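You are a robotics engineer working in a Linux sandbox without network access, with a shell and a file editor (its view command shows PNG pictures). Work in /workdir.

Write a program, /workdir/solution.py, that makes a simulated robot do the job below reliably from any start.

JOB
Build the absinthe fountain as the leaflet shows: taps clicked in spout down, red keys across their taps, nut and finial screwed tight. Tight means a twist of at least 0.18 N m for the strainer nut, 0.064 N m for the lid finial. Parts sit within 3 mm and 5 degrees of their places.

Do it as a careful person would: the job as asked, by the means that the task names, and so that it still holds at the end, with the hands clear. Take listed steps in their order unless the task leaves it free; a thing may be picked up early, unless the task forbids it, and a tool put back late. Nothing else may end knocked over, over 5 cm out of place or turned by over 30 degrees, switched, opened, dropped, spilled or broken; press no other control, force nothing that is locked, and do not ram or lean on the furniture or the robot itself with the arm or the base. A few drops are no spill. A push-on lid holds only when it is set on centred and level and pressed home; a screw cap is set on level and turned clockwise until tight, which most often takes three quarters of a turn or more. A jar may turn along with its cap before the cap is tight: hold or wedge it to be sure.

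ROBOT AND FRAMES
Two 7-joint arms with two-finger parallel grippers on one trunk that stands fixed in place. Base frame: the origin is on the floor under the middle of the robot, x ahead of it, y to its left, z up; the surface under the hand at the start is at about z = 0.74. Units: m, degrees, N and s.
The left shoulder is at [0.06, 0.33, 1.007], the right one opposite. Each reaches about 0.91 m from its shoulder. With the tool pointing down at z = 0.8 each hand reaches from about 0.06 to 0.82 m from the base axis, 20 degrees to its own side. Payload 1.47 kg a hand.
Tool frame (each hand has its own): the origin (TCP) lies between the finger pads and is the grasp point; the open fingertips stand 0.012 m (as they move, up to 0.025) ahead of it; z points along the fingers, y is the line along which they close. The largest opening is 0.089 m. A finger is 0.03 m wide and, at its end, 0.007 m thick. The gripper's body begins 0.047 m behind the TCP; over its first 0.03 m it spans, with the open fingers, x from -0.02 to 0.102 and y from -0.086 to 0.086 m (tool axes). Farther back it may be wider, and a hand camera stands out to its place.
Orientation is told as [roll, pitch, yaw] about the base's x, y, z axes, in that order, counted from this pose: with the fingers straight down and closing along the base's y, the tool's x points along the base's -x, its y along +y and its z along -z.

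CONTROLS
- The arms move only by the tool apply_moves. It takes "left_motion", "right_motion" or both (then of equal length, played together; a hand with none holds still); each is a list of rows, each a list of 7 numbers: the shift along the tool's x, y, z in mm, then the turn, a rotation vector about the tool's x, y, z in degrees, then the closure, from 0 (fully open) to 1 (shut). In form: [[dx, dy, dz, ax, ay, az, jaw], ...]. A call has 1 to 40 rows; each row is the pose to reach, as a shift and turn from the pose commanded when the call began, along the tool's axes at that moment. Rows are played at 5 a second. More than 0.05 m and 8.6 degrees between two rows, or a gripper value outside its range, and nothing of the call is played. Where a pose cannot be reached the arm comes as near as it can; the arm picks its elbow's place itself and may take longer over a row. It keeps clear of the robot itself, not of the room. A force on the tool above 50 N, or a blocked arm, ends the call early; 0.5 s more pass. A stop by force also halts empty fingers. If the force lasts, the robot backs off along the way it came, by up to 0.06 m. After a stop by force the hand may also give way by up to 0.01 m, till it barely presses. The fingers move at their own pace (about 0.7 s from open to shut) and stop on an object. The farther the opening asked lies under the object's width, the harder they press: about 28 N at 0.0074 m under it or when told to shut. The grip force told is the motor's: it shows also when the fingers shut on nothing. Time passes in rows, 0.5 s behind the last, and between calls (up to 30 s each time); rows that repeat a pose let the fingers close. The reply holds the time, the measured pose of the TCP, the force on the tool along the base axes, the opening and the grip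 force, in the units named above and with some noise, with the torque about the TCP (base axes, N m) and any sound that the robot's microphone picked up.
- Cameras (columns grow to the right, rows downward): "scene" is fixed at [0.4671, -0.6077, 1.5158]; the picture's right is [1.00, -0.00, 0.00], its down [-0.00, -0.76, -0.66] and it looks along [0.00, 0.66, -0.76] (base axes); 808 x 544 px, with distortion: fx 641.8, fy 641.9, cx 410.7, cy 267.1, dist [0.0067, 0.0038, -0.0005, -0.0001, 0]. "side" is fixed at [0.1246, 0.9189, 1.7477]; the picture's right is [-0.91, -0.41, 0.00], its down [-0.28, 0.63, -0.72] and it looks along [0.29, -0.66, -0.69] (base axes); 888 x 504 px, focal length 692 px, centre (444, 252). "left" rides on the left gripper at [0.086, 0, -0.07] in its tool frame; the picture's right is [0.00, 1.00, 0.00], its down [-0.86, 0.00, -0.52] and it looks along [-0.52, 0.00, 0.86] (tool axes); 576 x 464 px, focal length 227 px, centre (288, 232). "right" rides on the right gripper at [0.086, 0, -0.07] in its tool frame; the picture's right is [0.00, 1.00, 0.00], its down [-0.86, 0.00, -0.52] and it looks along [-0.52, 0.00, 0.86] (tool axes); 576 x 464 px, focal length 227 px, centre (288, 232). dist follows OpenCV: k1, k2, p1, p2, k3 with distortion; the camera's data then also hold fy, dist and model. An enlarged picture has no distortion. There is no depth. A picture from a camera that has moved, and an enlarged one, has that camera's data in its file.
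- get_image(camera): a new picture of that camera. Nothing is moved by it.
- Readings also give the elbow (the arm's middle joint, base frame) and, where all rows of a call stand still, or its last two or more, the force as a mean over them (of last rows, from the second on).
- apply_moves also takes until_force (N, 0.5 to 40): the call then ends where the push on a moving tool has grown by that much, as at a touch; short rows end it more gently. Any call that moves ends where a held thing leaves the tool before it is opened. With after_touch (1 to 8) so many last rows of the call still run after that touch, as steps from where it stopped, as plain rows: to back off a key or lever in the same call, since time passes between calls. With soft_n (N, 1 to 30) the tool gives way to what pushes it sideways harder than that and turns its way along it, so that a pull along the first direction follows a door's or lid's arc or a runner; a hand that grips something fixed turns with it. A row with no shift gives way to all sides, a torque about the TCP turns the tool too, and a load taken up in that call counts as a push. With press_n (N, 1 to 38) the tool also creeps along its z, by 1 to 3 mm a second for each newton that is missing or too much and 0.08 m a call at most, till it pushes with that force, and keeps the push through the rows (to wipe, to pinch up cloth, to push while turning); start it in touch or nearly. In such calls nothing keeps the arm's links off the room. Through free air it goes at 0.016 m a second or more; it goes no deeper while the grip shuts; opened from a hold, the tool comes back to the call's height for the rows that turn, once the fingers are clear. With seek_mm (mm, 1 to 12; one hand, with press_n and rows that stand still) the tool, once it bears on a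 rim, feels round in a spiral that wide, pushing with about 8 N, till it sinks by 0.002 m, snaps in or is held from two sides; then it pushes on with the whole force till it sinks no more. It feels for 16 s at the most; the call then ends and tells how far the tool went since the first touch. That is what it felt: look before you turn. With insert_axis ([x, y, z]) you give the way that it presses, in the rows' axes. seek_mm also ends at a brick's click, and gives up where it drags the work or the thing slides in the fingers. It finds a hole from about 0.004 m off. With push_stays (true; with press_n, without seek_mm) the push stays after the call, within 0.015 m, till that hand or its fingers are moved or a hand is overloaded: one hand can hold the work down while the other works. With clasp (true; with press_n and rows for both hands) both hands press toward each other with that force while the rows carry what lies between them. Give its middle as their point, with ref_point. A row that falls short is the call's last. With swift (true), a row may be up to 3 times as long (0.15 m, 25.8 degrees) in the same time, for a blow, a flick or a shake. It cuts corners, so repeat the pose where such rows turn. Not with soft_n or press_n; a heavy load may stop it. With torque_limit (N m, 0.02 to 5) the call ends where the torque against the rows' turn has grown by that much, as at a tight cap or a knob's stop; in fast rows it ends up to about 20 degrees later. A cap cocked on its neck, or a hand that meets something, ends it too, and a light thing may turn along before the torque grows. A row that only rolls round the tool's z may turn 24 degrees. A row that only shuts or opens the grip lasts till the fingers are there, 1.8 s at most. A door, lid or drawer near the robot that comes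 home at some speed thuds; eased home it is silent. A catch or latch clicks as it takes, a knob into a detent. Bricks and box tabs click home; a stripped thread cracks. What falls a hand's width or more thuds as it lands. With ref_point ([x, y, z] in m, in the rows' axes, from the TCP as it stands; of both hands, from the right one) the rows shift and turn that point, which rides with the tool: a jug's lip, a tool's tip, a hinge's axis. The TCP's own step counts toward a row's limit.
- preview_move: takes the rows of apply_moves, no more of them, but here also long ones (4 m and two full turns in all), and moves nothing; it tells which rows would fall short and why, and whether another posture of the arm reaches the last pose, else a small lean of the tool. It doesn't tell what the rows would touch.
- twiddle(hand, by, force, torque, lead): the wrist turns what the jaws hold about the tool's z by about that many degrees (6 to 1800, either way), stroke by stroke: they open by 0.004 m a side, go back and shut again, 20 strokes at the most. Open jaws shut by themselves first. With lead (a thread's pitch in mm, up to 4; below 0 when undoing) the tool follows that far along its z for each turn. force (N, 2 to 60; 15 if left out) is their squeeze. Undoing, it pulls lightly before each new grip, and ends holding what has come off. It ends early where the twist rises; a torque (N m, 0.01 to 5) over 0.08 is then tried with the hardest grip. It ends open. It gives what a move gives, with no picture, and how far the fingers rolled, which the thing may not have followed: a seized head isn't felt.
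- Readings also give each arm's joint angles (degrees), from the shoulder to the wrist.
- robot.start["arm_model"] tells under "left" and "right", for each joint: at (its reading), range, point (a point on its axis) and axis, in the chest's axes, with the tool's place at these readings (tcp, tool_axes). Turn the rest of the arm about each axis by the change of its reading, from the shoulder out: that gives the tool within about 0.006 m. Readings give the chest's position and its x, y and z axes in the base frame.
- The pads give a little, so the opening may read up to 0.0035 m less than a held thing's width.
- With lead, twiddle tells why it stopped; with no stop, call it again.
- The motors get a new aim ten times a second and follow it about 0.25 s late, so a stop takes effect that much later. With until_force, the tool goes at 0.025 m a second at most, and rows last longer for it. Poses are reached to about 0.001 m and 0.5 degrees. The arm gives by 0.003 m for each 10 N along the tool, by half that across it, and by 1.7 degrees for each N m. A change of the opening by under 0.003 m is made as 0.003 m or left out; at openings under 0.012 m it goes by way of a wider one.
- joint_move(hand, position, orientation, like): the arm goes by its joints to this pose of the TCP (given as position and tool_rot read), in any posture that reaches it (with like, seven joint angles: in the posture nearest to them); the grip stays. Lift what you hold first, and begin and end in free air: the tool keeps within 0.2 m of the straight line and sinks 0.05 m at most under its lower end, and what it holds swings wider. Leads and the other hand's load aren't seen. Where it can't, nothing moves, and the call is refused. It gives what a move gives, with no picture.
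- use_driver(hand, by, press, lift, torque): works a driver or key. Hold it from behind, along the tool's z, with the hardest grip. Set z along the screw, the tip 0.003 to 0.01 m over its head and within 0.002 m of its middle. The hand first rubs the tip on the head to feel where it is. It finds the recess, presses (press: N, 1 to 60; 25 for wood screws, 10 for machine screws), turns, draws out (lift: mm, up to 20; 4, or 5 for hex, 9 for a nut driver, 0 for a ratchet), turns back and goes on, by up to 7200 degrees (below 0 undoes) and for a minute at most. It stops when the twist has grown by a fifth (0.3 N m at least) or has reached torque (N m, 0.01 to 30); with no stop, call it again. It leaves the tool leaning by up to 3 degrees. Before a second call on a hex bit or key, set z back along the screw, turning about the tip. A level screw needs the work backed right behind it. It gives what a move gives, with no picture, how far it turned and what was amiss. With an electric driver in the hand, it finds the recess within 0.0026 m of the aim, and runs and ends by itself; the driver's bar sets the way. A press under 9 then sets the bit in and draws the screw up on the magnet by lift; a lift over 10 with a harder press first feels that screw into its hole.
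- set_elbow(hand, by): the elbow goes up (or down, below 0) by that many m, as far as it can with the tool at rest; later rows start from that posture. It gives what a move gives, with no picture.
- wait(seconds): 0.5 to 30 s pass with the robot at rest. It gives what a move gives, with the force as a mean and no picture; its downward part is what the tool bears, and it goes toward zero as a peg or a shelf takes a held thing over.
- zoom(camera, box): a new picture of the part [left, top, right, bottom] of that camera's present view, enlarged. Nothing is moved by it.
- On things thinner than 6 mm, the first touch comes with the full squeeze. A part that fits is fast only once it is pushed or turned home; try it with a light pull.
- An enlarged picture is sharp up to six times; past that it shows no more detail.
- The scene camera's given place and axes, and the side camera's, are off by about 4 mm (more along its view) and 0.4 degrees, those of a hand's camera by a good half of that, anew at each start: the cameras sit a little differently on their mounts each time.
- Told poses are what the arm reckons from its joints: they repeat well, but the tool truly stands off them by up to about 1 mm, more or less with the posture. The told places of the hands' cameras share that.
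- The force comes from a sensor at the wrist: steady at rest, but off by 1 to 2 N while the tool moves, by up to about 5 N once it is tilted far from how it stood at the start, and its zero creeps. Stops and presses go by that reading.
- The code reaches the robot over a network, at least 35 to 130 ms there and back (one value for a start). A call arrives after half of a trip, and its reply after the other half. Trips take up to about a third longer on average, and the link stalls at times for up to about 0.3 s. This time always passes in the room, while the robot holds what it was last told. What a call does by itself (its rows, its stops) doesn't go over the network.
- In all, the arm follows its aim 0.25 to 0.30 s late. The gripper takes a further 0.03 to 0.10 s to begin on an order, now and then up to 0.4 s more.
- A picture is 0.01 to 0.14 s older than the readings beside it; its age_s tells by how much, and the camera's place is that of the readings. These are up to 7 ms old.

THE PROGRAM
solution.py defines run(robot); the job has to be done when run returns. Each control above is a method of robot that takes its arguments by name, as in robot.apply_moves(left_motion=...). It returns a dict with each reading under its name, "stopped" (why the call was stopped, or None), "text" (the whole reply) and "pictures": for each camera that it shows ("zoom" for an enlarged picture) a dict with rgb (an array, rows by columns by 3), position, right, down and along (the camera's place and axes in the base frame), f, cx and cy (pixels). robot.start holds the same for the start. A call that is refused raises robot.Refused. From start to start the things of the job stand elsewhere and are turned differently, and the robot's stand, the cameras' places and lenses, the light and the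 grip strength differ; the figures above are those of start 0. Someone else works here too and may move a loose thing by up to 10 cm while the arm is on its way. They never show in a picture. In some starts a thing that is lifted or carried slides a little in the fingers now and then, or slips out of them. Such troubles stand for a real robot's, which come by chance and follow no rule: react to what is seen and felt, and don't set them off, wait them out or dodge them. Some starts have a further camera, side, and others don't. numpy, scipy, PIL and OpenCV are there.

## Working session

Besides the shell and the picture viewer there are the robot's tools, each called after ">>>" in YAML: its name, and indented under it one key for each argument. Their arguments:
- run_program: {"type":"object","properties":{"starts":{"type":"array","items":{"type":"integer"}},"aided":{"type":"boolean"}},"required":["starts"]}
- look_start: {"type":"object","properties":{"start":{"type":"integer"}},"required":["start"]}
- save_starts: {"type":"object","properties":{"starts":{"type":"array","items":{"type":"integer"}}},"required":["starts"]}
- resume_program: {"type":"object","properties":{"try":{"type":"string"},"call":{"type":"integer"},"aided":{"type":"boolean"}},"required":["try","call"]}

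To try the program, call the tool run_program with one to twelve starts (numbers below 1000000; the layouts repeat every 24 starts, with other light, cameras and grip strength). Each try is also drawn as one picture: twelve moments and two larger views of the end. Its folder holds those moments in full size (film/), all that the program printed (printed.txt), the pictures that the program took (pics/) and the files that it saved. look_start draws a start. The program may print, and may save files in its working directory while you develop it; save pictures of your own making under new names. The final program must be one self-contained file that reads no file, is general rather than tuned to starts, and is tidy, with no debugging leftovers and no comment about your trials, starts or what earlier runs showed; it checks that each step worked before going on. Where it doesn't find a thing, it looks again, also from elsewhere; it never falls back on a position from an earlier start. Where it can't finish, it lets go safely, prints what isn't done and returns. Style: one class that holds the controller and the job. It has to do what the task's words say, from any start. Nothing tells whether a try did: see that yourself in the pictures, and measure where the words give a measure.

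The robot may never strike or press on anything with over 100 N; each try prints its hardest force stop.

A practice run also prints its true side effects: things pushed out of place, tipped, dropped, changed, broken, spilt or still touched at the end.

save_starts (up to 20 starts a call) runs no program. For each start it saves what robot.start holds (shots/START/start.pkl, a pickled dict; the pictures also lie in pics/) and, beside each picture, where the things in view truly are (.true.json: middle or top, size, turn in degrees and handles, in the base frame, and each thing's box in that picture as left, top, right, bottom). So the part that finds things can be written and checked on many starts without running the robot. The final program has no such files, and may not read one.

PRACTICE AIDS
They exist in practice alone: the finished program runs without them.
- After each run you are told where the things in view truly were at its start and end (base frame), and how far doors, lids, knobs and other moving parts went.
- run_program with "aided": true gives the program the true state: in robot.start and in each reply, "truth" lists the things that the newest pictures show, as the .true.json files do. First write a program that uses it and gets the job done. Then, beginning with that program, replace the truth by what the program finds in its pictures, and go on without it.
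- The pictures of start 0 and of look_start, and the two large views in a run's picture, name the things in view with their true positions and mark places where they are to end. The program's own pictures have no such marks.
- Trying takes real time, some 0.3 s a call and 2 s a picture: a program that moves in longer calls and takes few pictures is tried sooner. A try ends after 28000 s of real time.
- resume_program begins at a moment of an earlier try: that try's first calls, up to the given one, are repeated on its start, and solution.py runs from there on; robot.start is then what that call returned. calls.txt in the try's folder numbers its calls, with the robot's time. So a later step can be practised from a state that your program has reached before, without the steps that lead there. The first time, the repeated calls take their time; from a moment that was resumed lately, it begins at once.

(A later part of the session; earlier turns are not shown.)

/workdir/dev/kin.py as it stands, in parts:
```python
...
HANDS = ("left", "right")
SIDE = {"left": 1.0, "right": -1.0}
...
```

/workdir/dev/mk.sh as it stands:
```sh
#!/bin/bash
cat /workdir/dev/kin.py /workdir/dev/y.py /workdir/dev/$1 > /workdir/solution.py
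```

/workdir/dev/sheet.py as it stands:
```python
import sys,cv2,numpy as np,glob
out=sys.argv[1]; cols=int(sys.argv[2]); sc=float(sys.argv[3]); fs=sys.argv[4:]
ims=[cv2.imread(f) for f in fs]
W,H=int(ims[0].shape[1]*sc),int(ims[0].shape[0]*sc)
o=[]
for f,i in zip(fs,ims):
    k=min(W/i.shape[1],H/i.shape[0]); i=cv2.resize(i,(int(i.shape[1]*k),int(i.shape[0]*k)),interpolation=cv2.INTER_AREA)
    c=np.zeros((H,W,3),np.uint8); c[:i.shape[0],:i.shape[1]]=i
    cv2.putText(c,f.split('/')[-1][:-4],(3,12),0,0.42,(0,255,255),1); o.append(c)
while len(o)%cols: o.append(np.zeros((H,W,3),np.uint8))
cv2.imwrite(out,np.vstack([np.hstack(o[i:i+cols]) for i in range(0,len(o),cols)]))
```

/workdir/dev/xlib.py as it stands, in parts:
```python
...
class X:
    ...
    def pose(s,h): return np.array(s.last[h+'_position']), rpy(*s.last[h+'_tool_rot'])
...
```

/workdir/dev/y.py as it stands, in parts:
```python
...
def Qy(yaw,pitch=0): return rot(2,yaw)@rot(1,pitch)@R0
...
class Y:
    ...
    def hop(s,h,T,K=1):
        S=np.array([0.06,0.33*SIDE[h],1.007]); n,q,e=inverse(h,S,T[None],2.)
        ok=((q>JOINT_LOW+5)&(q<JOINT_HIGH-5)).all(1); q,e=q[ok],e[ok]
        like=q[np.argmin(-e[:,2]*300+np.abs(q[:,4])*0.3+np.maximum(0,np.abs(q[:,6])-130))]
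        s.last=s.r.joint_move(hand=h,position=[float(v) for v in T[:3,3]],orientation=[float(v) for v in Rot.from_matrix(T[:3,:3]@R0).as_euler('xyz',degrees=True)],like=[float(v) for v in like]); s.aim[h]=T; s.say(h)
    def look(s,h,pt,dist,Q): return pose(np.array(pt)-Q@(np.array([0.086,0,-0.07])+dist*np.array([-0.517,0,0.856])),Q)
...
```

```bash
cd /workdir; sed -n 150,260p tmp/m.txt | grep -v "drip tap"; python3 dev/sheet.py tmp/s1.png 3 0.75 shots/{0,1,2,3,4,5}/pics/000_scene.png; python3 dev/sheet.py tmp/s2.png 3 0.75 shots/{6,7,8,9,10,11,12,13}/pics/000_scene.png; cat shots/0/pics/000_scene.true.json | head -50
```

```text
     fountain bowl [0.684, 0.292, 0.782] [0.104, 0.104, 0.085] -163.0 0 [0.74, 0.825] {}
     fountain lid [0.546, 0.247, 0.765] [0.108, 0.108, 0.051] 94.0 0 [0.74, 0.791] {}
     lid finial [0.707, -0.096, 0.751] [0.023, 0.023, 0.033] 118.0 100 [0.733, 0.768] {}
     stem sleeve [0.637, -0.027, 0.79] [0.032, 0.032, 0.1] -6.0 0 [0.74, 0.84] {}
     strainer nut [0.742, 0.045, 0.752] [0.026, 0.026, 0.068] -99.0 88 [0.738, 0.767] {}
     tap holder [0.418, 0.244, 0.748] [0.21, 0.06, 0.016] -91.0 0 [0.74, 0.756] {}
     tap hub [0.635, -0.116, 0.755] [0.054, 0.054, 0.03] 0.0 0 [0.74, 0.77] {}
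     tap key [0.496, 0.086, 0.756] [0.024, 0.015, 0.032] 32.0 0 [0.74, 0.772] {}
     tap key [0.525, -0.083, 0.756] [0.024, 0.015, 0.032] 171.0 0 [0.74, 0.772] {}
     tap key [0.68, -0.191, 0.756] [0.024, 0.015, 0.032] -71.0 0 [0.74, 0.772] {}
     tap key [0.693, -0.236, 0.756] [0.024, 0.015, 0.032] -102.0 0 [0.74, 0.772] {}
== 9 ['scene', 'right', 'left', 'side'] [0.4291, 0.1733, 1.0645] [0.4818, -0.2307, 1.0098] [0.0, 0.0, 0.0] [-0.0, 0.0, 1.007] [1.0, 0.0, 0.0]
   scene [0.4711 0.5428 1.6109] 659.8 (544, 808, 3) 227.1 (464, 576, 3) None
     bowl seal [0.67, -0.166, 0.744] [0.042, 0.042, 0.008] -24.0 0 [0.74, 0.748] {}
     fountain bowl [0.677, 0.171, 0.782] [0.104, 0.104, 0.085] -98.0 0 [0.74, 0.825] {}
     fountain lid [0.543, 0.24, 0.765] [0.108, 0.108, 0.051] 90.0 0 [0.74, 0.791] {}
     key holder [0.42, -0.145, 0.748] [0.21, 0.04, 0.016] -90.0 0 [0.74, 0.756] {}
     lid finial [0.735, -0.301, 0.751] [0.023, 0.023, 0.033] -111.0 100 [0.733, 0.768] {}
     stem sleeve [0.58, -0.167, 0.79] [0.032, 0.032, 0.1] 121.0 0 [0.74, 0.84] {}
     strainer nut [0.745, -0.107, 0.752] [0.026, 0.026, 0.068] 82.0 88 [0.738, 0.767] {}
     tap hub [0.501, -0.089, 0.755] [0.054, 0.054, 0.03] 137.0 0 [0.74, 0.77] {}
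     tap key [0.424, -0.299, 0.756] [0.024, 0.015, 0.032] 140.0 0 [0.74, 0.772] {}
     tap key [0.486, -0.251, 0.756] [0.024, 0.015, 0.032] -84.0 0 [0.74, 0.772] {}
     tap key [0.544, -0.228, 0.756] [0.024, 0.015, 0.032] 158.0 0 [0.74, 0.772] {}
     tap key [0.567, -0.106, 0.756] [0.024, 0.015, 0.032] 113.0 0 [0.74, 0.772] {}
== 10 ['scene', 'right', 'left', 'side'] [0.3834, 0.0791, 1.0914] [0.486, -0.3308, 1.0241] [0.0, 0.0, 0.1] [0.0, -0.0, 1.0071] [1.0, 0.0004, 0.0]
   scene [0.2107 0.615  1.4317] 676.3 (544, 808, 3) 227.1 (464, 576, 3) None
     bowl seal [0.531, -0.239, 0.744] [0.042, 0.042, 0.008] -26.0 0 [0.74, 0.748] {}
     fountain bowl [0.733, 0.17, 0.782] [0.104, 0.104, 0.085] 5.0 0 [0.74, 0.825] {}
     fountain lid [0.568, 0.182, 0.765] [0.108, 0.108, 0.051] 53.0 0 [0.74, 0.791] {}
     lid finial [0.517, 0.054, 0.751] [0.023, 0.023, 0.033] 69.0 100 [0.733, 0.768] {}
     long baffle [0.635, -0.486, 0.774] [0.234, 0.004, 0.056] -180.0 0 [0.746, 0.802] {}
     stem sleeve [0.665, -0.233, 0.79] [0.032, 0.032, 0.1] 178.0 0 [0.74, 0.84] {}
     strainer nut [0.508, -0.063, 0.752] [0.026, 0.026, 0.068] -93.0 88 [0.738, 0.767] {}
     tap hub [0.537, -0.153, 0.755] [0.054, 0.054, 0.03] 162.0 0 [0.74, 0.77] {}
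     tap key [0.364, -0.214, 0.756] [0.024, 0.015, 0.032] 67.0 0 [0.74, 0.772] {}
     tap key [0.376, -0.149, 0.756] [0.024, 0.015, 0.032] 12.0 0 [0.74, 0.772] {}
     tap key [0.618, -0.143, 0.756] [0.024, 0.015, 0.032] 90.0 0 [0.74, 0.772] {}
     tap key [0.625, -0.243, 0.756] [0.024, 0.015, 0.032] -90.0 0 [0.74, 0.772] {}
== 11 ['scene', 'right', 'left', 'side'] [0.4088, 0.2174, 1.03] [0.3801, -0.0933, 1.0964] [0.0, -0.1, 0.0] [0.0003, 0.0001, 1.007] [1.0, 0.0, 0.0]
   scene [ 0.2307 -0.5964  1.2671] 661.9 (544, 808, 3) 227.1 (464, 576, 3) None
     bowl seal [0.59, -0.207, 0.744] [0.042, 0.042, 0.008] -68.0 0 [0.74, 0.748] {}
     fountain bowl [0.815, 0.344, 0.782] [0.104, 0.104, 0.085] 33.0 0 [0.74, 0.825] {}
     fountain lid [0.671, 0.283, 0.765] [0.108, 0.108, 0.051] 94.0 0 [0.74, 0.791] {}
     lid finial [0.685, -0.141, 0.751] [0.023, 0.023, 0.033] -2.0 100 [0.733, 0.768] {}
     stem sleeve [0.724, -0.057, 0.79] [0.032, 0.032, 0.1] 130.0 0 [0.74, 0.84] {}
     strainer nut [0.795, -0.148, 0.752] [0.026, 0.026, 0.068] 115.0 88 [0.738, 0.767] {}
     tap holder [0.527, 0.202, 0.748] [0.21, 0.06, 0.016] -87.0 0 [0.74, 0.756] {}
     tap hub [0.605, 0.018, 0.755] [0.054, 0.054, 0.03] -93.0 0 [0.74, 0.77] {}
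     tap key [0.586, -0.134, 0.756] [0.024, 0.015, 0.032] -35.0 0 [0.74, 0.772] {}
     tap key [0.589, -0.091, 0.756] [0.024, 0.015, 0.032] -122.0 0 [0.74, 0.772] {}
     tap key [0.638, -0.051, 0.756] [0.024, 0.015, 0.032] -58.0 0 [0.74, 0.772] {}
     tap key [0.856, 0.015, 0.756] [0.024, 0.015, 0.032] -76.0 0 [0.74, 0.772] {}
== 12 ['scene', 'right', 'left', 'side'] [0.4211, 0.1922, 1.0376] [0.4255, -0.1814, 1.0703] [0.0, 0.0, 0.1] [-0.0, 0.0, 1.007] [1.0, 0.0004, 0.0]
   scene [ 0.2164 -0.6225  1.4196] 660.9 (544, 808, 3) 227.1 (464, 576, 3) None
     bowl seal [0.564, -0.192, 0.744] [0.042, 0.042, 0.008] 11.0 0 [0.74, 0.748] {}
     fountain bowl [0.738, 0.22, 0.782] [0.104, 0.104, 0.085] 151.0 0 [0.74, 0.825] {}
     fountain lid [0.596, 0.283, 0.765] [0.108, 0.108, 0.051] 93.0 0 [0.74, 0.791] {}
     lid finial [0.767, 0.088, 0.751] [0.023, 0.023, 0.033] 113.0 100 [0.733, 0.768] {}
     stem sleeve [0.766, -0.164, 0.79] [0.032, 0.032, 0.1] -176.0 0 [0.74, 0.84] {}
     strainer nut [0.631, -0.244, 0.752] [0.026, 0.026, 0.068] 93.0 88 [0.738, 0.767] {}
     tap holder [0.478, 0.154, 0.748] [0.21, 0.06, 0.016] -95.0 0 [0.74, 0.756] {}
     tap hub [0.626, -0.105, 0.755] [0.054, 0.054, 0.03] -164.0 0 [0.74, 0.77] {}
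     tap key [0.487, -0.273, 0.756] [0.024, 0.015, 0.032] -137.0 0 [0.74, 0.772] {}
     tap key [0.567, 0.059, 0.756] [0.024, 0.015, 0.032] -1.0 0 [0.74, 0.772] {}
     tap key [0.825, 0.04, 0.756] [0.024, 0.015, 0.032] 179.0 0 [0.74, 0.772] {}
     tap key [0.85, -0.218, 0.756] [0.024, 0.015, 0.032] -57.0 0 [0.74, 0.772] {}
== 13 ['scene', 'right', 'left', 'side'] [0.5337, 0.0868, 1.0355] [0.4703, -0.3662, 1.0223] [0.0, -0.2, -0.1] [0.0001, -0.0, 1.007] [1.0, 0.0, 0.0]
   scene [ 0.3119 -0.1661  1.7841] 726.9 (544, 808, 3) 227.1 (464, 576, 3) None
     bowl seal [0.482, -0.274, 0.744] [0.042, 0.042, 0.008] 98.0 0 [0.74, 0.748] {}
     fountain bowl [0.712, 0.136, 0.782] [0.104, 0.104, 0.085] -70.0 0 [0.74, 0.825] {}
     fountain lid [0.542, 0.267, 0.765] [0.108, 0.108, 0.051] 178.0 0 [0.74, 0.791] {}
     lid finial [0.436, -0.351, 0.751] [0.023, 0.023, 0.033] -170.0 100 [0.733, 0.768] {}
     stem sleeve [0.758, -0.362, 0.79] [0.032, 0.032, 0.1] -139.0 0 [0.74, 0.84] {}
     strainer nut [0.623, -0.293, 0.752] [0.026, 0.026, 0.068] -115.0 88 [0.738, 0.767] {}
     tap holder [0.468, 0.049, 0.748] [0.21, 0.06, 0.016] -100.0 0 [0.74, 0.756] {}
     tap hub [0.75, -0.127, 0.755] [0.054, 0.054, 0.03] -100.0 0 [0.74, 0.77] {}
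     tap key [0.361, -0.176, 0.756] [0.024, 0.015, 0.032] 137.0 0 [0.74, 0.772] {}
     tap key [0.506, -0.176, 0.756] [0.024, 0.015, 0.032] 158.0 0 [0.74, 0.772] {}
     tap key [0.522, -0.138, 0.756] [0.024, 0.015, 0.032] -18.0 0 [0.74, 0.772] {}
     tap key [0.686, -0.166, 0.756] [0.024, 0.015, 0.032] -154.0 0 [0.74, 0.772] {}
{"time_s": 0.0, "things": [{"name": "stem sleeve", "centre": [0.747, 0.102, 0.79], "size": [0.032, 0.032, 0.1], "yaw": -127.0, "tilt": 0, "foot_top_z": [0.74, 0.84], "box": [578, 201, 612, 261]}, {"name": "tap hub", "centre": [0.734, -0.205, 0.755], "size": [0.054, 0.054, 0.03], "yaw": 86.0, "tilt": 0, "foot_top_z": [0.74, 0.77], "box": [596, 397, 649, 447]}, {"name": "tap key", "centre": [0.484, -0.231, 0.756], "size": [0.024, 0.015, 0.032], "yaw": -24.0, "tilt": 0, "foot_top_z": [0.74, 0.772], "box": [420, 428, 439, 446]}, {"name": "tap key", "centre": [0.375, -0.135, 0.756], "size": [0.024, 0.015, 0.032], "yaw": 171.0, "tilt": 0, "foot_top_z": [0.74, 0.772], "box": [339, 365, 357, 382]}, {"name": "tap key", "centre": [0.716, 0.025, 0.756], "size": [0.024, 0.015, 0.032], "yaw": 16.0, "tilt": 0, "foot_top_z": [0.74, 0.772], "box": [571, 274, 588, 292]}, {"name": "tap key", "centre": [0.496, 0.023, 0.756], "size": [0.024, 0.015, 0.032], "yaw": -84.0, "tilt": 0, "foot_top_z": [0.74, 0.772], "box": [430, 273, 439, 293]}, {"name": "bowl seal", "centre": [0.542, -0.246, 0.744], "size": [0.042, 0.042, 0.008], "yaw": -179.0, "tilt": 0, "foot_top_z": [0.74, 0.748], "box": [458, 437, 493, 472]}, {"name": "fountain bowl", "centre": [0.7, 0.233, 0.782], "size": [0.104, 0.104, 0.085], "yaw": -132.0, "tilt": 0, "foot_top_z": [0.74, 0.825], "box": [520, 142, 588, 211]}, {"name": "fountain lid", "centre": [0.547, 0.33, 0.765], "size": [0.108, 0.108, 0.051],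 "yaw": 90.0, "tilt": 0, "foot_top_z": [0.74, 0.791], "box": [429, 141, 488, 179]}, {"name": "drip tap", "centre": [0.418, 0.281, 0.761], "size": [0.019, 0.03, 0.09], "yaw": -84.0, "tilt": 90, "foot_top_z": [0.746, 0.776]}, {"name": "drip tap", "centre": [0.424, 0.229, 0.761], "size": [0.019, 0.03, 0.09], "yaw": -84.0, "tilt": 90, "foot_top_z": [0.746, 0.776], "box": [396, 186, 401, 192]}, {"name": "drip tap", "centre": [0.429, 0.177, 0.761], "size": [0.019, 0.03, 0.09], "yaw": -84.0, "tilt": 90, "foot_top_z": [0.746, 0.776], "box": [393, 206, 420, 215]}, {"name": "drip tap", "centre": [0.434, 0.126, 0.761], "size": [0.019, 0.03, 0.09], "yaw": -84.0, "tilt": 90, "foot_top_z": [0.746, 0.776], "box": [388, 225, 423, 241]}, {"name": "strainer nut", "centre": [0.523, -0.067, 0.752], "size": [0.026, 0.026, 0.068], "yaw": -173.0, "tilt": 88, "foot_top_z": [0.738, 0.767], "box": [430, 322, 479, 345]}, {"name": "lid finial", "centre": [0.653, -0.169, 0.751], "size": [0.023, 0.023, 0.033], "yaw": 165.0, "tilt": 100, "foot_top_z": [0.733, 0.768], "box": [546, 383, 569, 409]}, {"name": "tap holder", "centre": [0.432, 0.204, 0.748], "size": [0.21, 0.06, 0.016], "yaw": -84.0, "tilt": 0, "foot_top_z": [0.74, 0.756], "box": [383, 172, 419, 256]}]}
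```

View /workdir/tmp/s1.png

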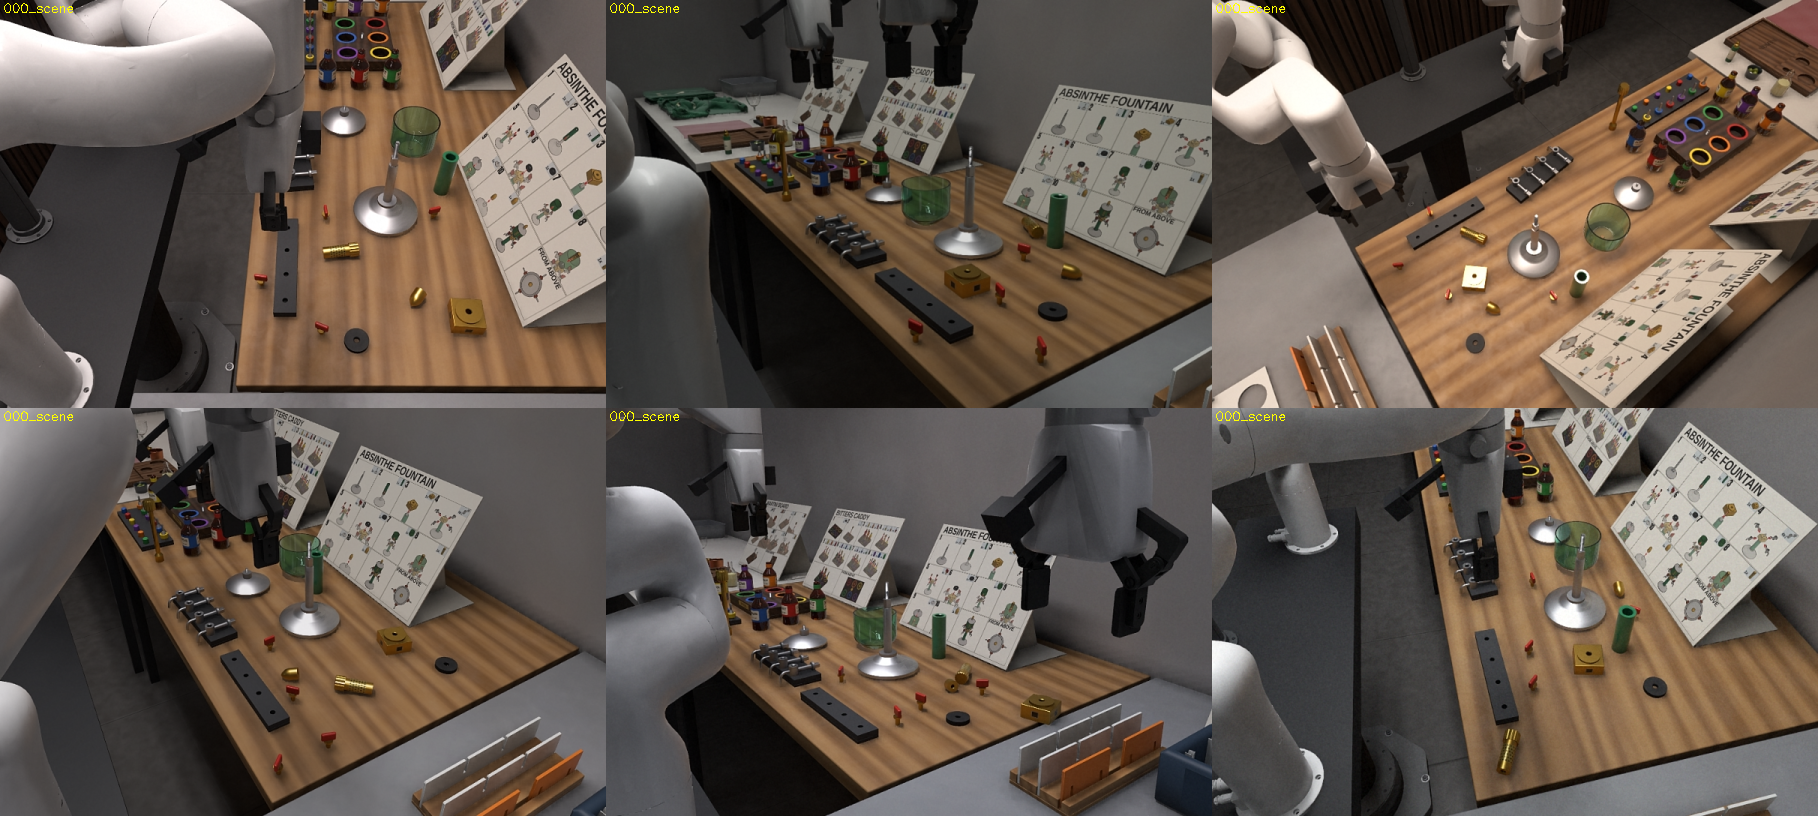

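View /workdir/tmp/s2.png

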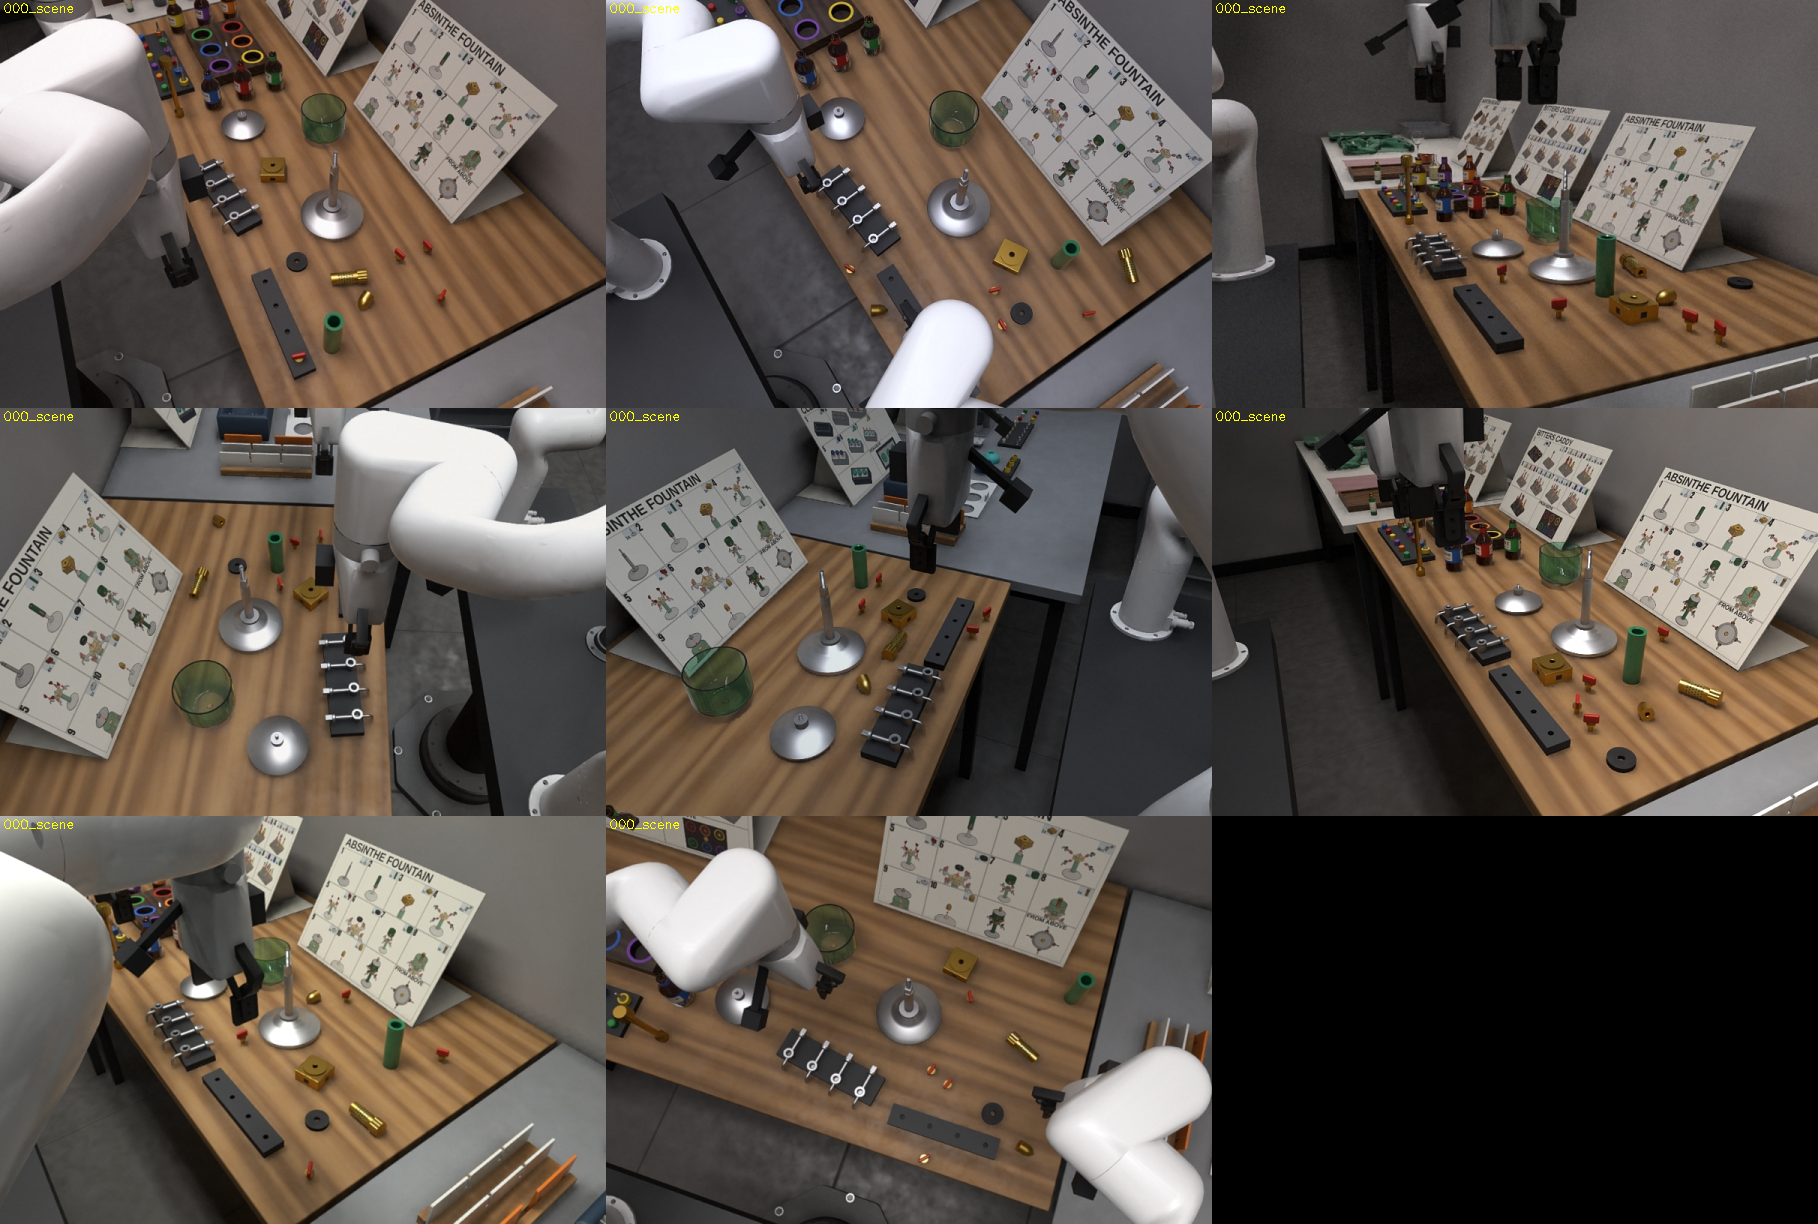

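```bash
cd /workdir; ls runs/*/x_*.png | tr '\n' ' '; cat runs/036*/printed.txt | tail -30 | cut -c1-220
```

```text
runs/004_start0/x_leaf.png runs/004_start0/x_leaf00.png runs/004_start0/x_leaf01.png runs/004_start0/x_leaf02.png runs/004_start0/x_leaf10.png runs/004_start0/x_leaf11.png runs/004_start0/x_leaf12.png runs/004_start0/x_leaf20.png runs/004_start0/x_leaf21.png runs/004_start0/x_leaf22.png runs/005_start0/x_bowl0.png runs/005_start0/x_fin0.png runs/005_start0/x_gr0.png runs/005_start0/x_gr1.png runs/005_start0/x_hub0.png runs/005_start0/x_key0.png runs/005_start0/x_lid0.png runs/005_start0/x_nut0.png runs/005_start0/x_seal0.png runs/005_start0/x_stem0.png runs/005_start0/x_stem1.png runs/005_start0/x_stem2.png runs/005_start0/x_stem3.png runs/005_start0/x_stem4.png runs/005_start0/x_stem5.png runs/005_start0/x_stem6.png runs/005_start0/x_tap0.png runs/005_start0/x_tap1.png runs/005_start0/x_tap2.png runs/006_start0/x_f0.png runs/006_start0/x_f1.png runs/006_start0/x_hand0.png runs/006_start0/x_hand1.png runs/006_start0/x_hand2.png runs/006_start0/x_hand3.png runs/006_start0/x_hand4.png runs/006_start0/x_own0.png runs/006_start0/x_own1.png runs/006_start0/x_own2.png runs/007_start0/x_f1.png runs/007_start0/x_f2.png runs/008_start0/x_hub1.png runs/008_start0/x_hub2.png runs/008_start0/x_hub3.png runs/008_start0/x_sl0.png runs/008_start0/x_sl1.png runs/008_start0/x_sl2.png runs/009_start0/x_l0.png runs/009_start0/x_l1.png runs/009_start0/x_l2.png runs/009_start0/x_l3.png runs/010_start0/x_hub1.png runs/010_start0/x_hub3.png runs/010_start0/x_t0.png runs/010_start0/x_t1.png runs/010_start0/x_t2.png runs/011_start0/x_i0.png runs/011_start0/x_i1.png runs/011_start0/x_j0.png runs/011_start0/x_j1.png runs/011_start0/x_j2.png runs/011_start0/x_j3.png runs/011_start0/x_j4.png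 runs/011_start0/x_j5.png runs/011_start0/x_j6.png runs/011_start0/x_j7.png runs/011_start0/x_j8.png runs/011_start0/x_j9.png runs/012_start0/x_i0.png runs/013_start0/x_i0.png runs/013_start0/x_i1.png runs/014_start0/x_i0.png runs/014_start0/x_i1.png runs/014_start0/x_j0.png runs/014_start0/x_j2.png runs/014_start0/x_j4.png runs/014_start0/x_j6.png runs/014_start0/x_j8.png runs/014_start0/x_j9.png runs/014_start0/x_s.png runs/015_start0/x_i0.png runs/015_start0/x_i1.png runs/016_start0/x_i0.png runs/016_start0/x_i1.png runs/016_start0/x_t0.png runs/016_start0/x_t1.png runs/016_start0/x_t2.png runs/017_start0/x_i0.png runs/017_start0/x_i1.png runs/017_start0/x_i2.png runs/017_start0/x_i3.png runs/017_start0/x_i4.png runs/017_start0/x_i5.png runs/017_start0/x_i6.png runs/017_start0/x_s.png runs/018_start0/x_a0.png runs/018_start0/x_a1.png runs/018_start0/x_k0.png runs/018_start0/x_k1.png runs/018_start0/x_k2.png runs/018_start0/x_k3.png runs/018_start0/x_k4.png runs/018_start0/x_k5.png runs/019_start0/x_b0.png runs/019_start0/x_b1.png runs/019_start0/x_b2.png runs/019_start0/x_b3.png runs/019_start0/x_b4.png runs/019_start0/x_b5.png runs/019_start0/x_k4.png runs/019_start0/x_k5.png runs/019_start0/x_k6.png runs/019_start0/x_k7.png runs/019_start0/x_k8.png runs/019_start0/x_k9.png runs/019_start0/x_s0.png runs/019_start0/x_s1.png runs/019_start0/x_s2.png runs/019_start0/x_s3.png runs/019_start0/x_s4.png runs/020_start0/x_b5.png runs/020_start0/x_b6.png runs/020_start0/x_n0.png runs/020_start0/x_n1.png runs/020_start0/x_n2.png runs/020_start0/x_n3.png runs/021_start0/x_n0.png runs/021_start0/x_n1.png runs/021_start0/x_n2.png runs/021_start0/x_n3.png runs/021_start0/x_n4.png runs/022_start0/x_n0.png runs/023_start0/x_n0.png runs/023_start0/x_n1.png runs/023_start0/x_n2.png runs/026_start0/x_n1.png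 runs/026_start0/x_s1.png runs/028_start0/x_n1.png runs/028_start0/x_s1.png runs/028_start0/x_s2.png runs/030_start0/x_l0.png runs/030_start0/x_l1.png runs/030_start0/x_l2.png runs/030_start0/x_l3.png runs/030_start0/x_l4.png runs/030_start0/x_l5.png runs/030_start0/x_l6.png runs/031_start0/x_f0.png runs/031_start0/x_f1.png runs/032_start0/x_f0.png runs/032_start0/x_f1.png runs/032_start0/x_f2.png runs/032_start0/x_f3.png runs/032_start0/x_f4.png runs/032_start0/x_f5.png runs/032_start0/x_f6.png runs/033_start0/x_f0.png runs/033_start0/x_f1.png runs/033_start0/x_f2.png runs/033_start0/x_f3.png runs/033_start0/x_f4.png runs/033_start0/x_f5.png runs/033_start0/x_f6.png runs/034_start0/x_f5.png runs/034_start0/x_f6.png runs/034_start0/x_f7.png runs/035_start0/x_f0.png runs/035_start0/x_f1.png runs/035_start0/x_f2.png runs/036_start0/x_f2.png 579.1 r z=1.0684 e=[ 0.3 -0.4  0.1] a=[ 0.   0.1 -0. ] F=[-0.3, 0.2, 0.0] M=[-0.02, -0.01, -0.03] w=0.0339 
580.3 r z=1.0685 e=[ 0.2 -0.3  0.2] a=[ 0.   0.1 -0. ] F=[-0.6, 0.1, 0.2] M=[-0.01, -0.01, -0.03] w=0.0229 
583.8 r z=1.0681 e=[-0.4 -0.4  2.3] a=[ 0.2 -0.  -0.3] F=[0.0, 0.3, 3.1] M=[-0.04, -0.17, 0.01] w=0.0229 
590.5 r z=1.0680 e=[-0.1 -0.7  2.4] a=[ 0.2 -0.1 -0.3] F=[0.0, 0.6, 4.6] M=[0.02, -0.14, 0.02] w=0.0223 
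597.2 r z=1.0667 e=[-0.6 -0.2  1.3] a=[ 0.2 -0.2 -0.3] F=[-0.6, 0.1, 3.0] M=[-0.1, -0.02, -0.01] w=0.0229 
603.9 r z=1.0664 e=[-0.8 -0.   1.2] a=[ 0.3 -0.1 -0.4] F=[-0.7, 0.4, 3.5] M=[-0.03, -0.04, -0.01] w=0.0229 
610.6 r z=1.0662 e=[ 0.  -0.1  1.3] a=[ 0.2 -0.1 -0.4] F=[-0.1, 0.4, 3.2] M=[-0.03, -0.17, -0.01] w=0.0229 
617.5 r z=1.0666 e=[ 0.3 -0.2  1.9] a=[ 0.2  0.1 -0.3] F=[-0.5, 0.3, 3.4] M=[-0.08, -0.13, 0.0] w=0.0229 
624.2 r z=1.0661 e=[-0.5 -0.2  1.6] a=[ 0.3 -0.1 -0.2] F=[-0.6, 0.4, 3.0] M=[-0.03, -0.03, -0.01] w=0.0223 
631.1 r z=1.0651 e=[ 0.  -0.   0.8] a=[ 0.2 -0.1 -0.4] F=[-0.7, -0.1, 2.8] M=[-0.04, -0.06, -0.02] w=0.0229 
638.0 r z=1.0653 e=[0.3 0.1 1.3] a=[ 0.3 -0.2 -0.4] F=[-0.6, -0.2, 3.0] M=[-0.03, -0.01, 0.0] w=0.0223 
644.9 r z=1.0652 e=[0.2 0.2 1.4] a=[ 0.2 -0.2 -0.2] F=[-0.8, 0.2, 2.8] M=[0.05, -0.03, -0.01] w=0.0229 
651.7 r z=1.0656 e=[ 0.2 -0.2  2. ] a=[ 0.1 -0.3  0. ] F=[-0.7, 0.5, 4.9] M=[-0.02, -0.03, -0.01] w=0.0229 
658.4 r z=1.0644 e=[0.1 0.1 1. ] a=[ 0.2 -0.2 -0.1] F=[-0.8, 0.5, 2.9] M=[-0.05, -0.03, -0.01] w=0.0229 
665.1 r z=1.0643 e=[1.  0.3 1.1] a=[ 0.3  0.2 -0.4] F=[-0.9, 0.3, 3.2] M=[-0.03, -0.05, -0.02] w=0.0229 
672.0 r z=1.0649 e=[0.4 0.5 2. ] a=[ 0.3 -0.2 -0.1] F=[-0.9, 0.8, 4.0] M=[0.09, -0.07, 0.0] w=0.0223 
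678.9 r z=1.0645 e=[0.6 0.7 1.8] a=[ 0.3  0.1 -0.3] F=[-0.4, 0.5, 2.9] M=[-0.08, -0.08, -0.01] w=0.0229 
685.9 r z=1.0643 e=[ 1.1 -0.2  1.8] a=[-0.  -0.2 -0.1] F=[-0.9, 0.2, 4.6] M=[0.04, -0.03, 0.01] w=0.0223 
692.5 r z=1.0634 e=[0.9 0.2 1.1] a=[ 0.2 -0.1 -0.2] F=[-0.5, 0.5, 2.9] M=[0.04, -0.06, 0.0] w=0.0229 
699.7 r z=1.0637 e=[0.9 0.4 1.7] a=[ 0.3 -0.  -0.2] F=[-0.4, 0.2, 3.1] M=[-0.03, -0.02, 0.0] w=0.0223 
706.4 r z=1.0629 e=[0.4 0.3 1.1] a=[ 0.2 -0.2 -0.2] F=[-0.4, 1.1, 2.8] M=[-0.02, -0.05, -0.02] w=0.0229 
713.1 r z=1.0628 e=[ 1.1 -0.1  1.2] a=[ 0.3 -0.1 -0.2] F=[-1.0, 0.4, 3.2] M=[-0.11, -0.04, -0.02] w=0.0223 
719.8 r z=1.0619 e=[0.7 0.6 0.5] a=[ 0.2 -0.2 -0.2] F=[-0.3, 0.7, 3.2] M=[-0.05, -0.02, -0.01] w=0.0229 
726.7 r z=1.0627 e=[1.  0.6 1.5] a=[ 0.2 -0.1  0. ] F=[-1.3, 0.6, 4.3] M=[0.05, -0.02, -0.01] w=0.0229 
strokes 21
```

```bash
cd /workdir; python3 dev/sheet.py tmp/s1.png 4 0.55 runs/005_start0/x_{bowl0,fin0,hub0,key0,lid0,nut0,seal0,stem0,stem2,stem4,tap0,tap1,tap2,gr0}.png runs/004_start0/x_leaf.png runs/004_start0/x_leaf11.png; python3 -c "
import cv2;print(cv2.imread('/workdir/tmp/s1.png').shape, cv2.imread('/workdir/runs/005_start0/x_hub0.png').shape)"
```

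```text
(1020, 1264, 3) (464, 576, 3)
```

View /workdir/tmp/s1.png

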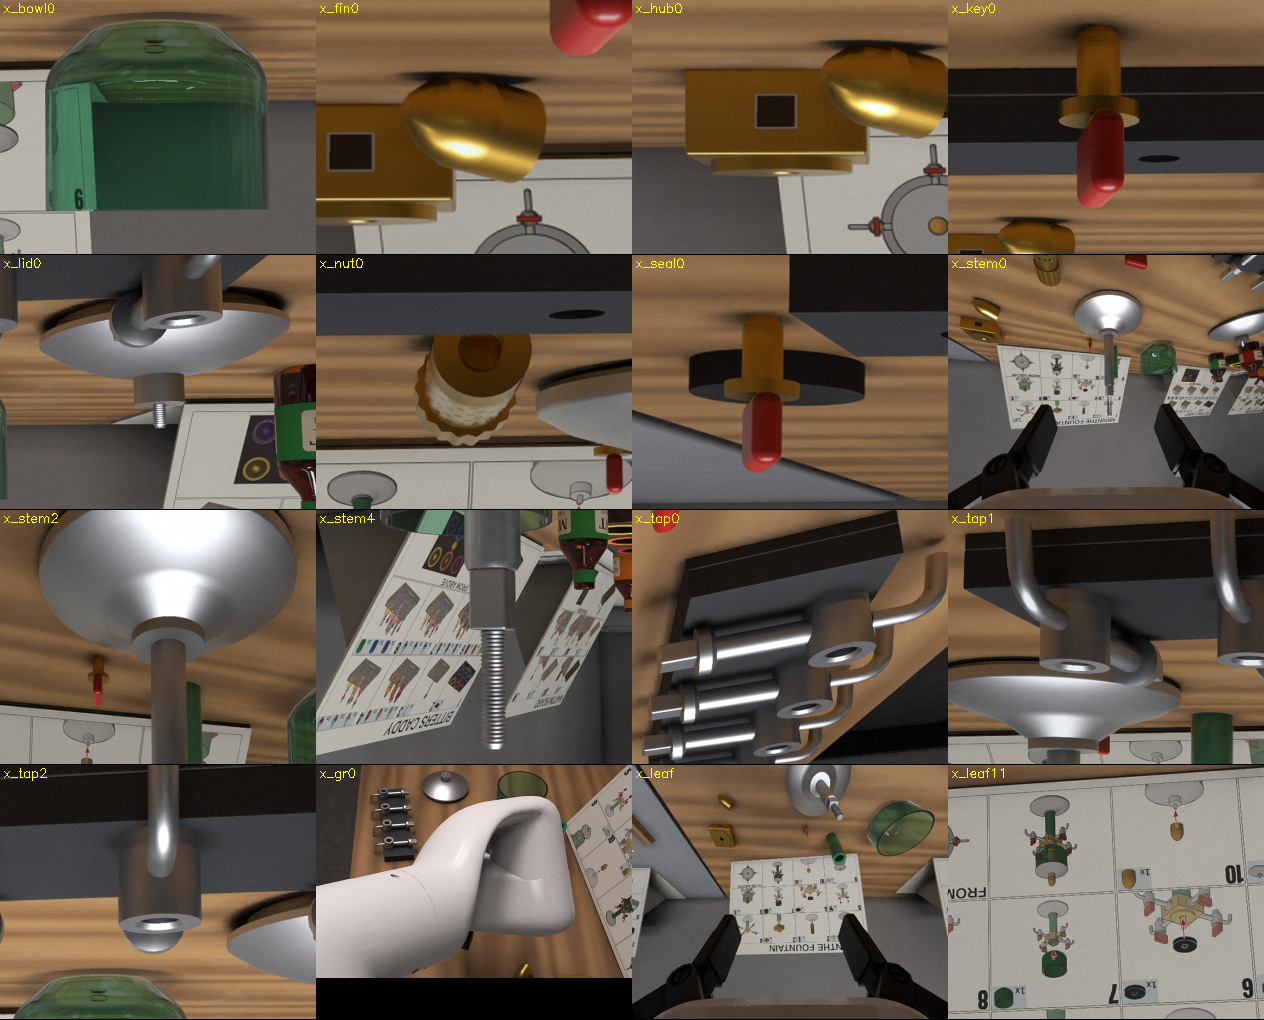

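```bash
cd /workdir; python3 dev/sheet.py tmp/s1.png 4 0.75 runs/016_start0/x_{t0,t1,t2,i0,i1}.png runs/018_start0/x_{a0,k0,k1,k2,k3,k4,k5}.png  runs/020_start0/x_{n0,b5}.png runs/030_start0/x_l0.png runs/031_start0/x_f0.png
```

```text
(no output)
```

View /workdir/tmp/s1.png

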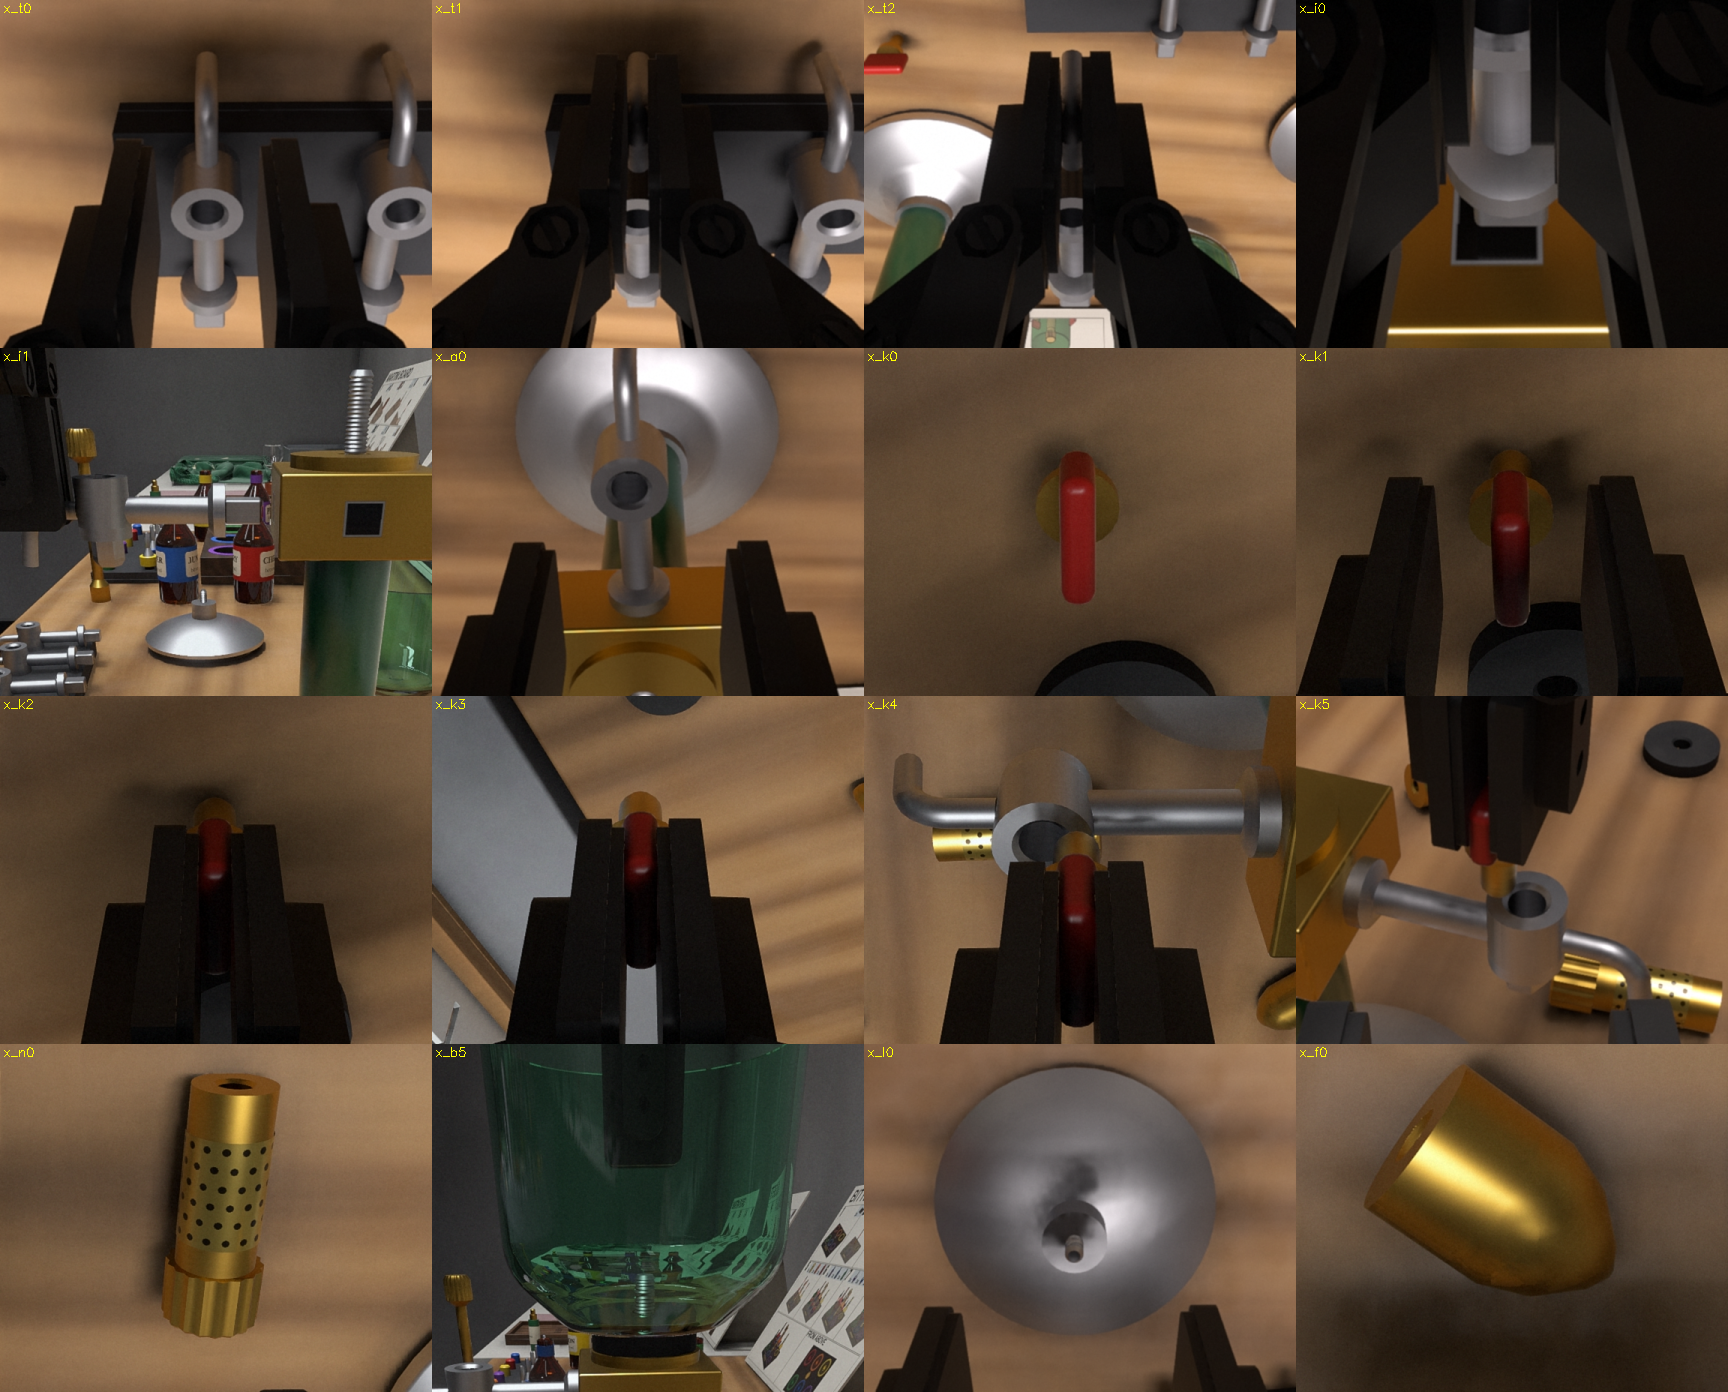

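```bash
cd /workdir; cat > dev/e30.py <<'EOF'
import time
def run(robot):
    y=Y(robot,{'left':0.,'right':0.}); t0=time.time()
    y.say=lambda h:None
    def zoom(h,name,box):
        P=dict(robot.zoom(camera=h,box=box)['pictures']['zoom']); P['read']={k:v for k,v in y.last.items() if k not in('pictures','text')}; P['cam']=h; P['box']=box
        pickle.dump(P,open(f'x_{name}.pkl','wb'))
    park={h:pose([0.36,0.48*SIDE[h],1.1],Qy(180+20*SIDE[h],10)) for h in HANDS}
    for h in HANDS: y.hop(h,park[h])
    for h in HANDS:
        s=SIDE[h]
        for i,(x,yy) in enumerate([(0.48,0.25*s),(0.74,0.25*s),(0.62 if h=='left' else 0.5,0.04*s)]):
            yaw=np.degrees(np.arctan2(yy-0.33*s,x-0.06))
            y.hop(h,y.look(h,[x,yy,0.74],0.36,Qy(180+yaw,31)))
            zoom(h,f's{h[0]}{i}',[0,0,576,464])
            if i==1:
                zoom(h,f'f{h[0]}0',[150,250,270,347]); zoom(h,f'f{h[0]}1',[306,250,426,347])
        y.hop(h,park[h])
    print('clock',y.last['clock'],'real',time.time()-t0)
EOF
dev/mk.sh e30.py
```

```text
(no output)
```

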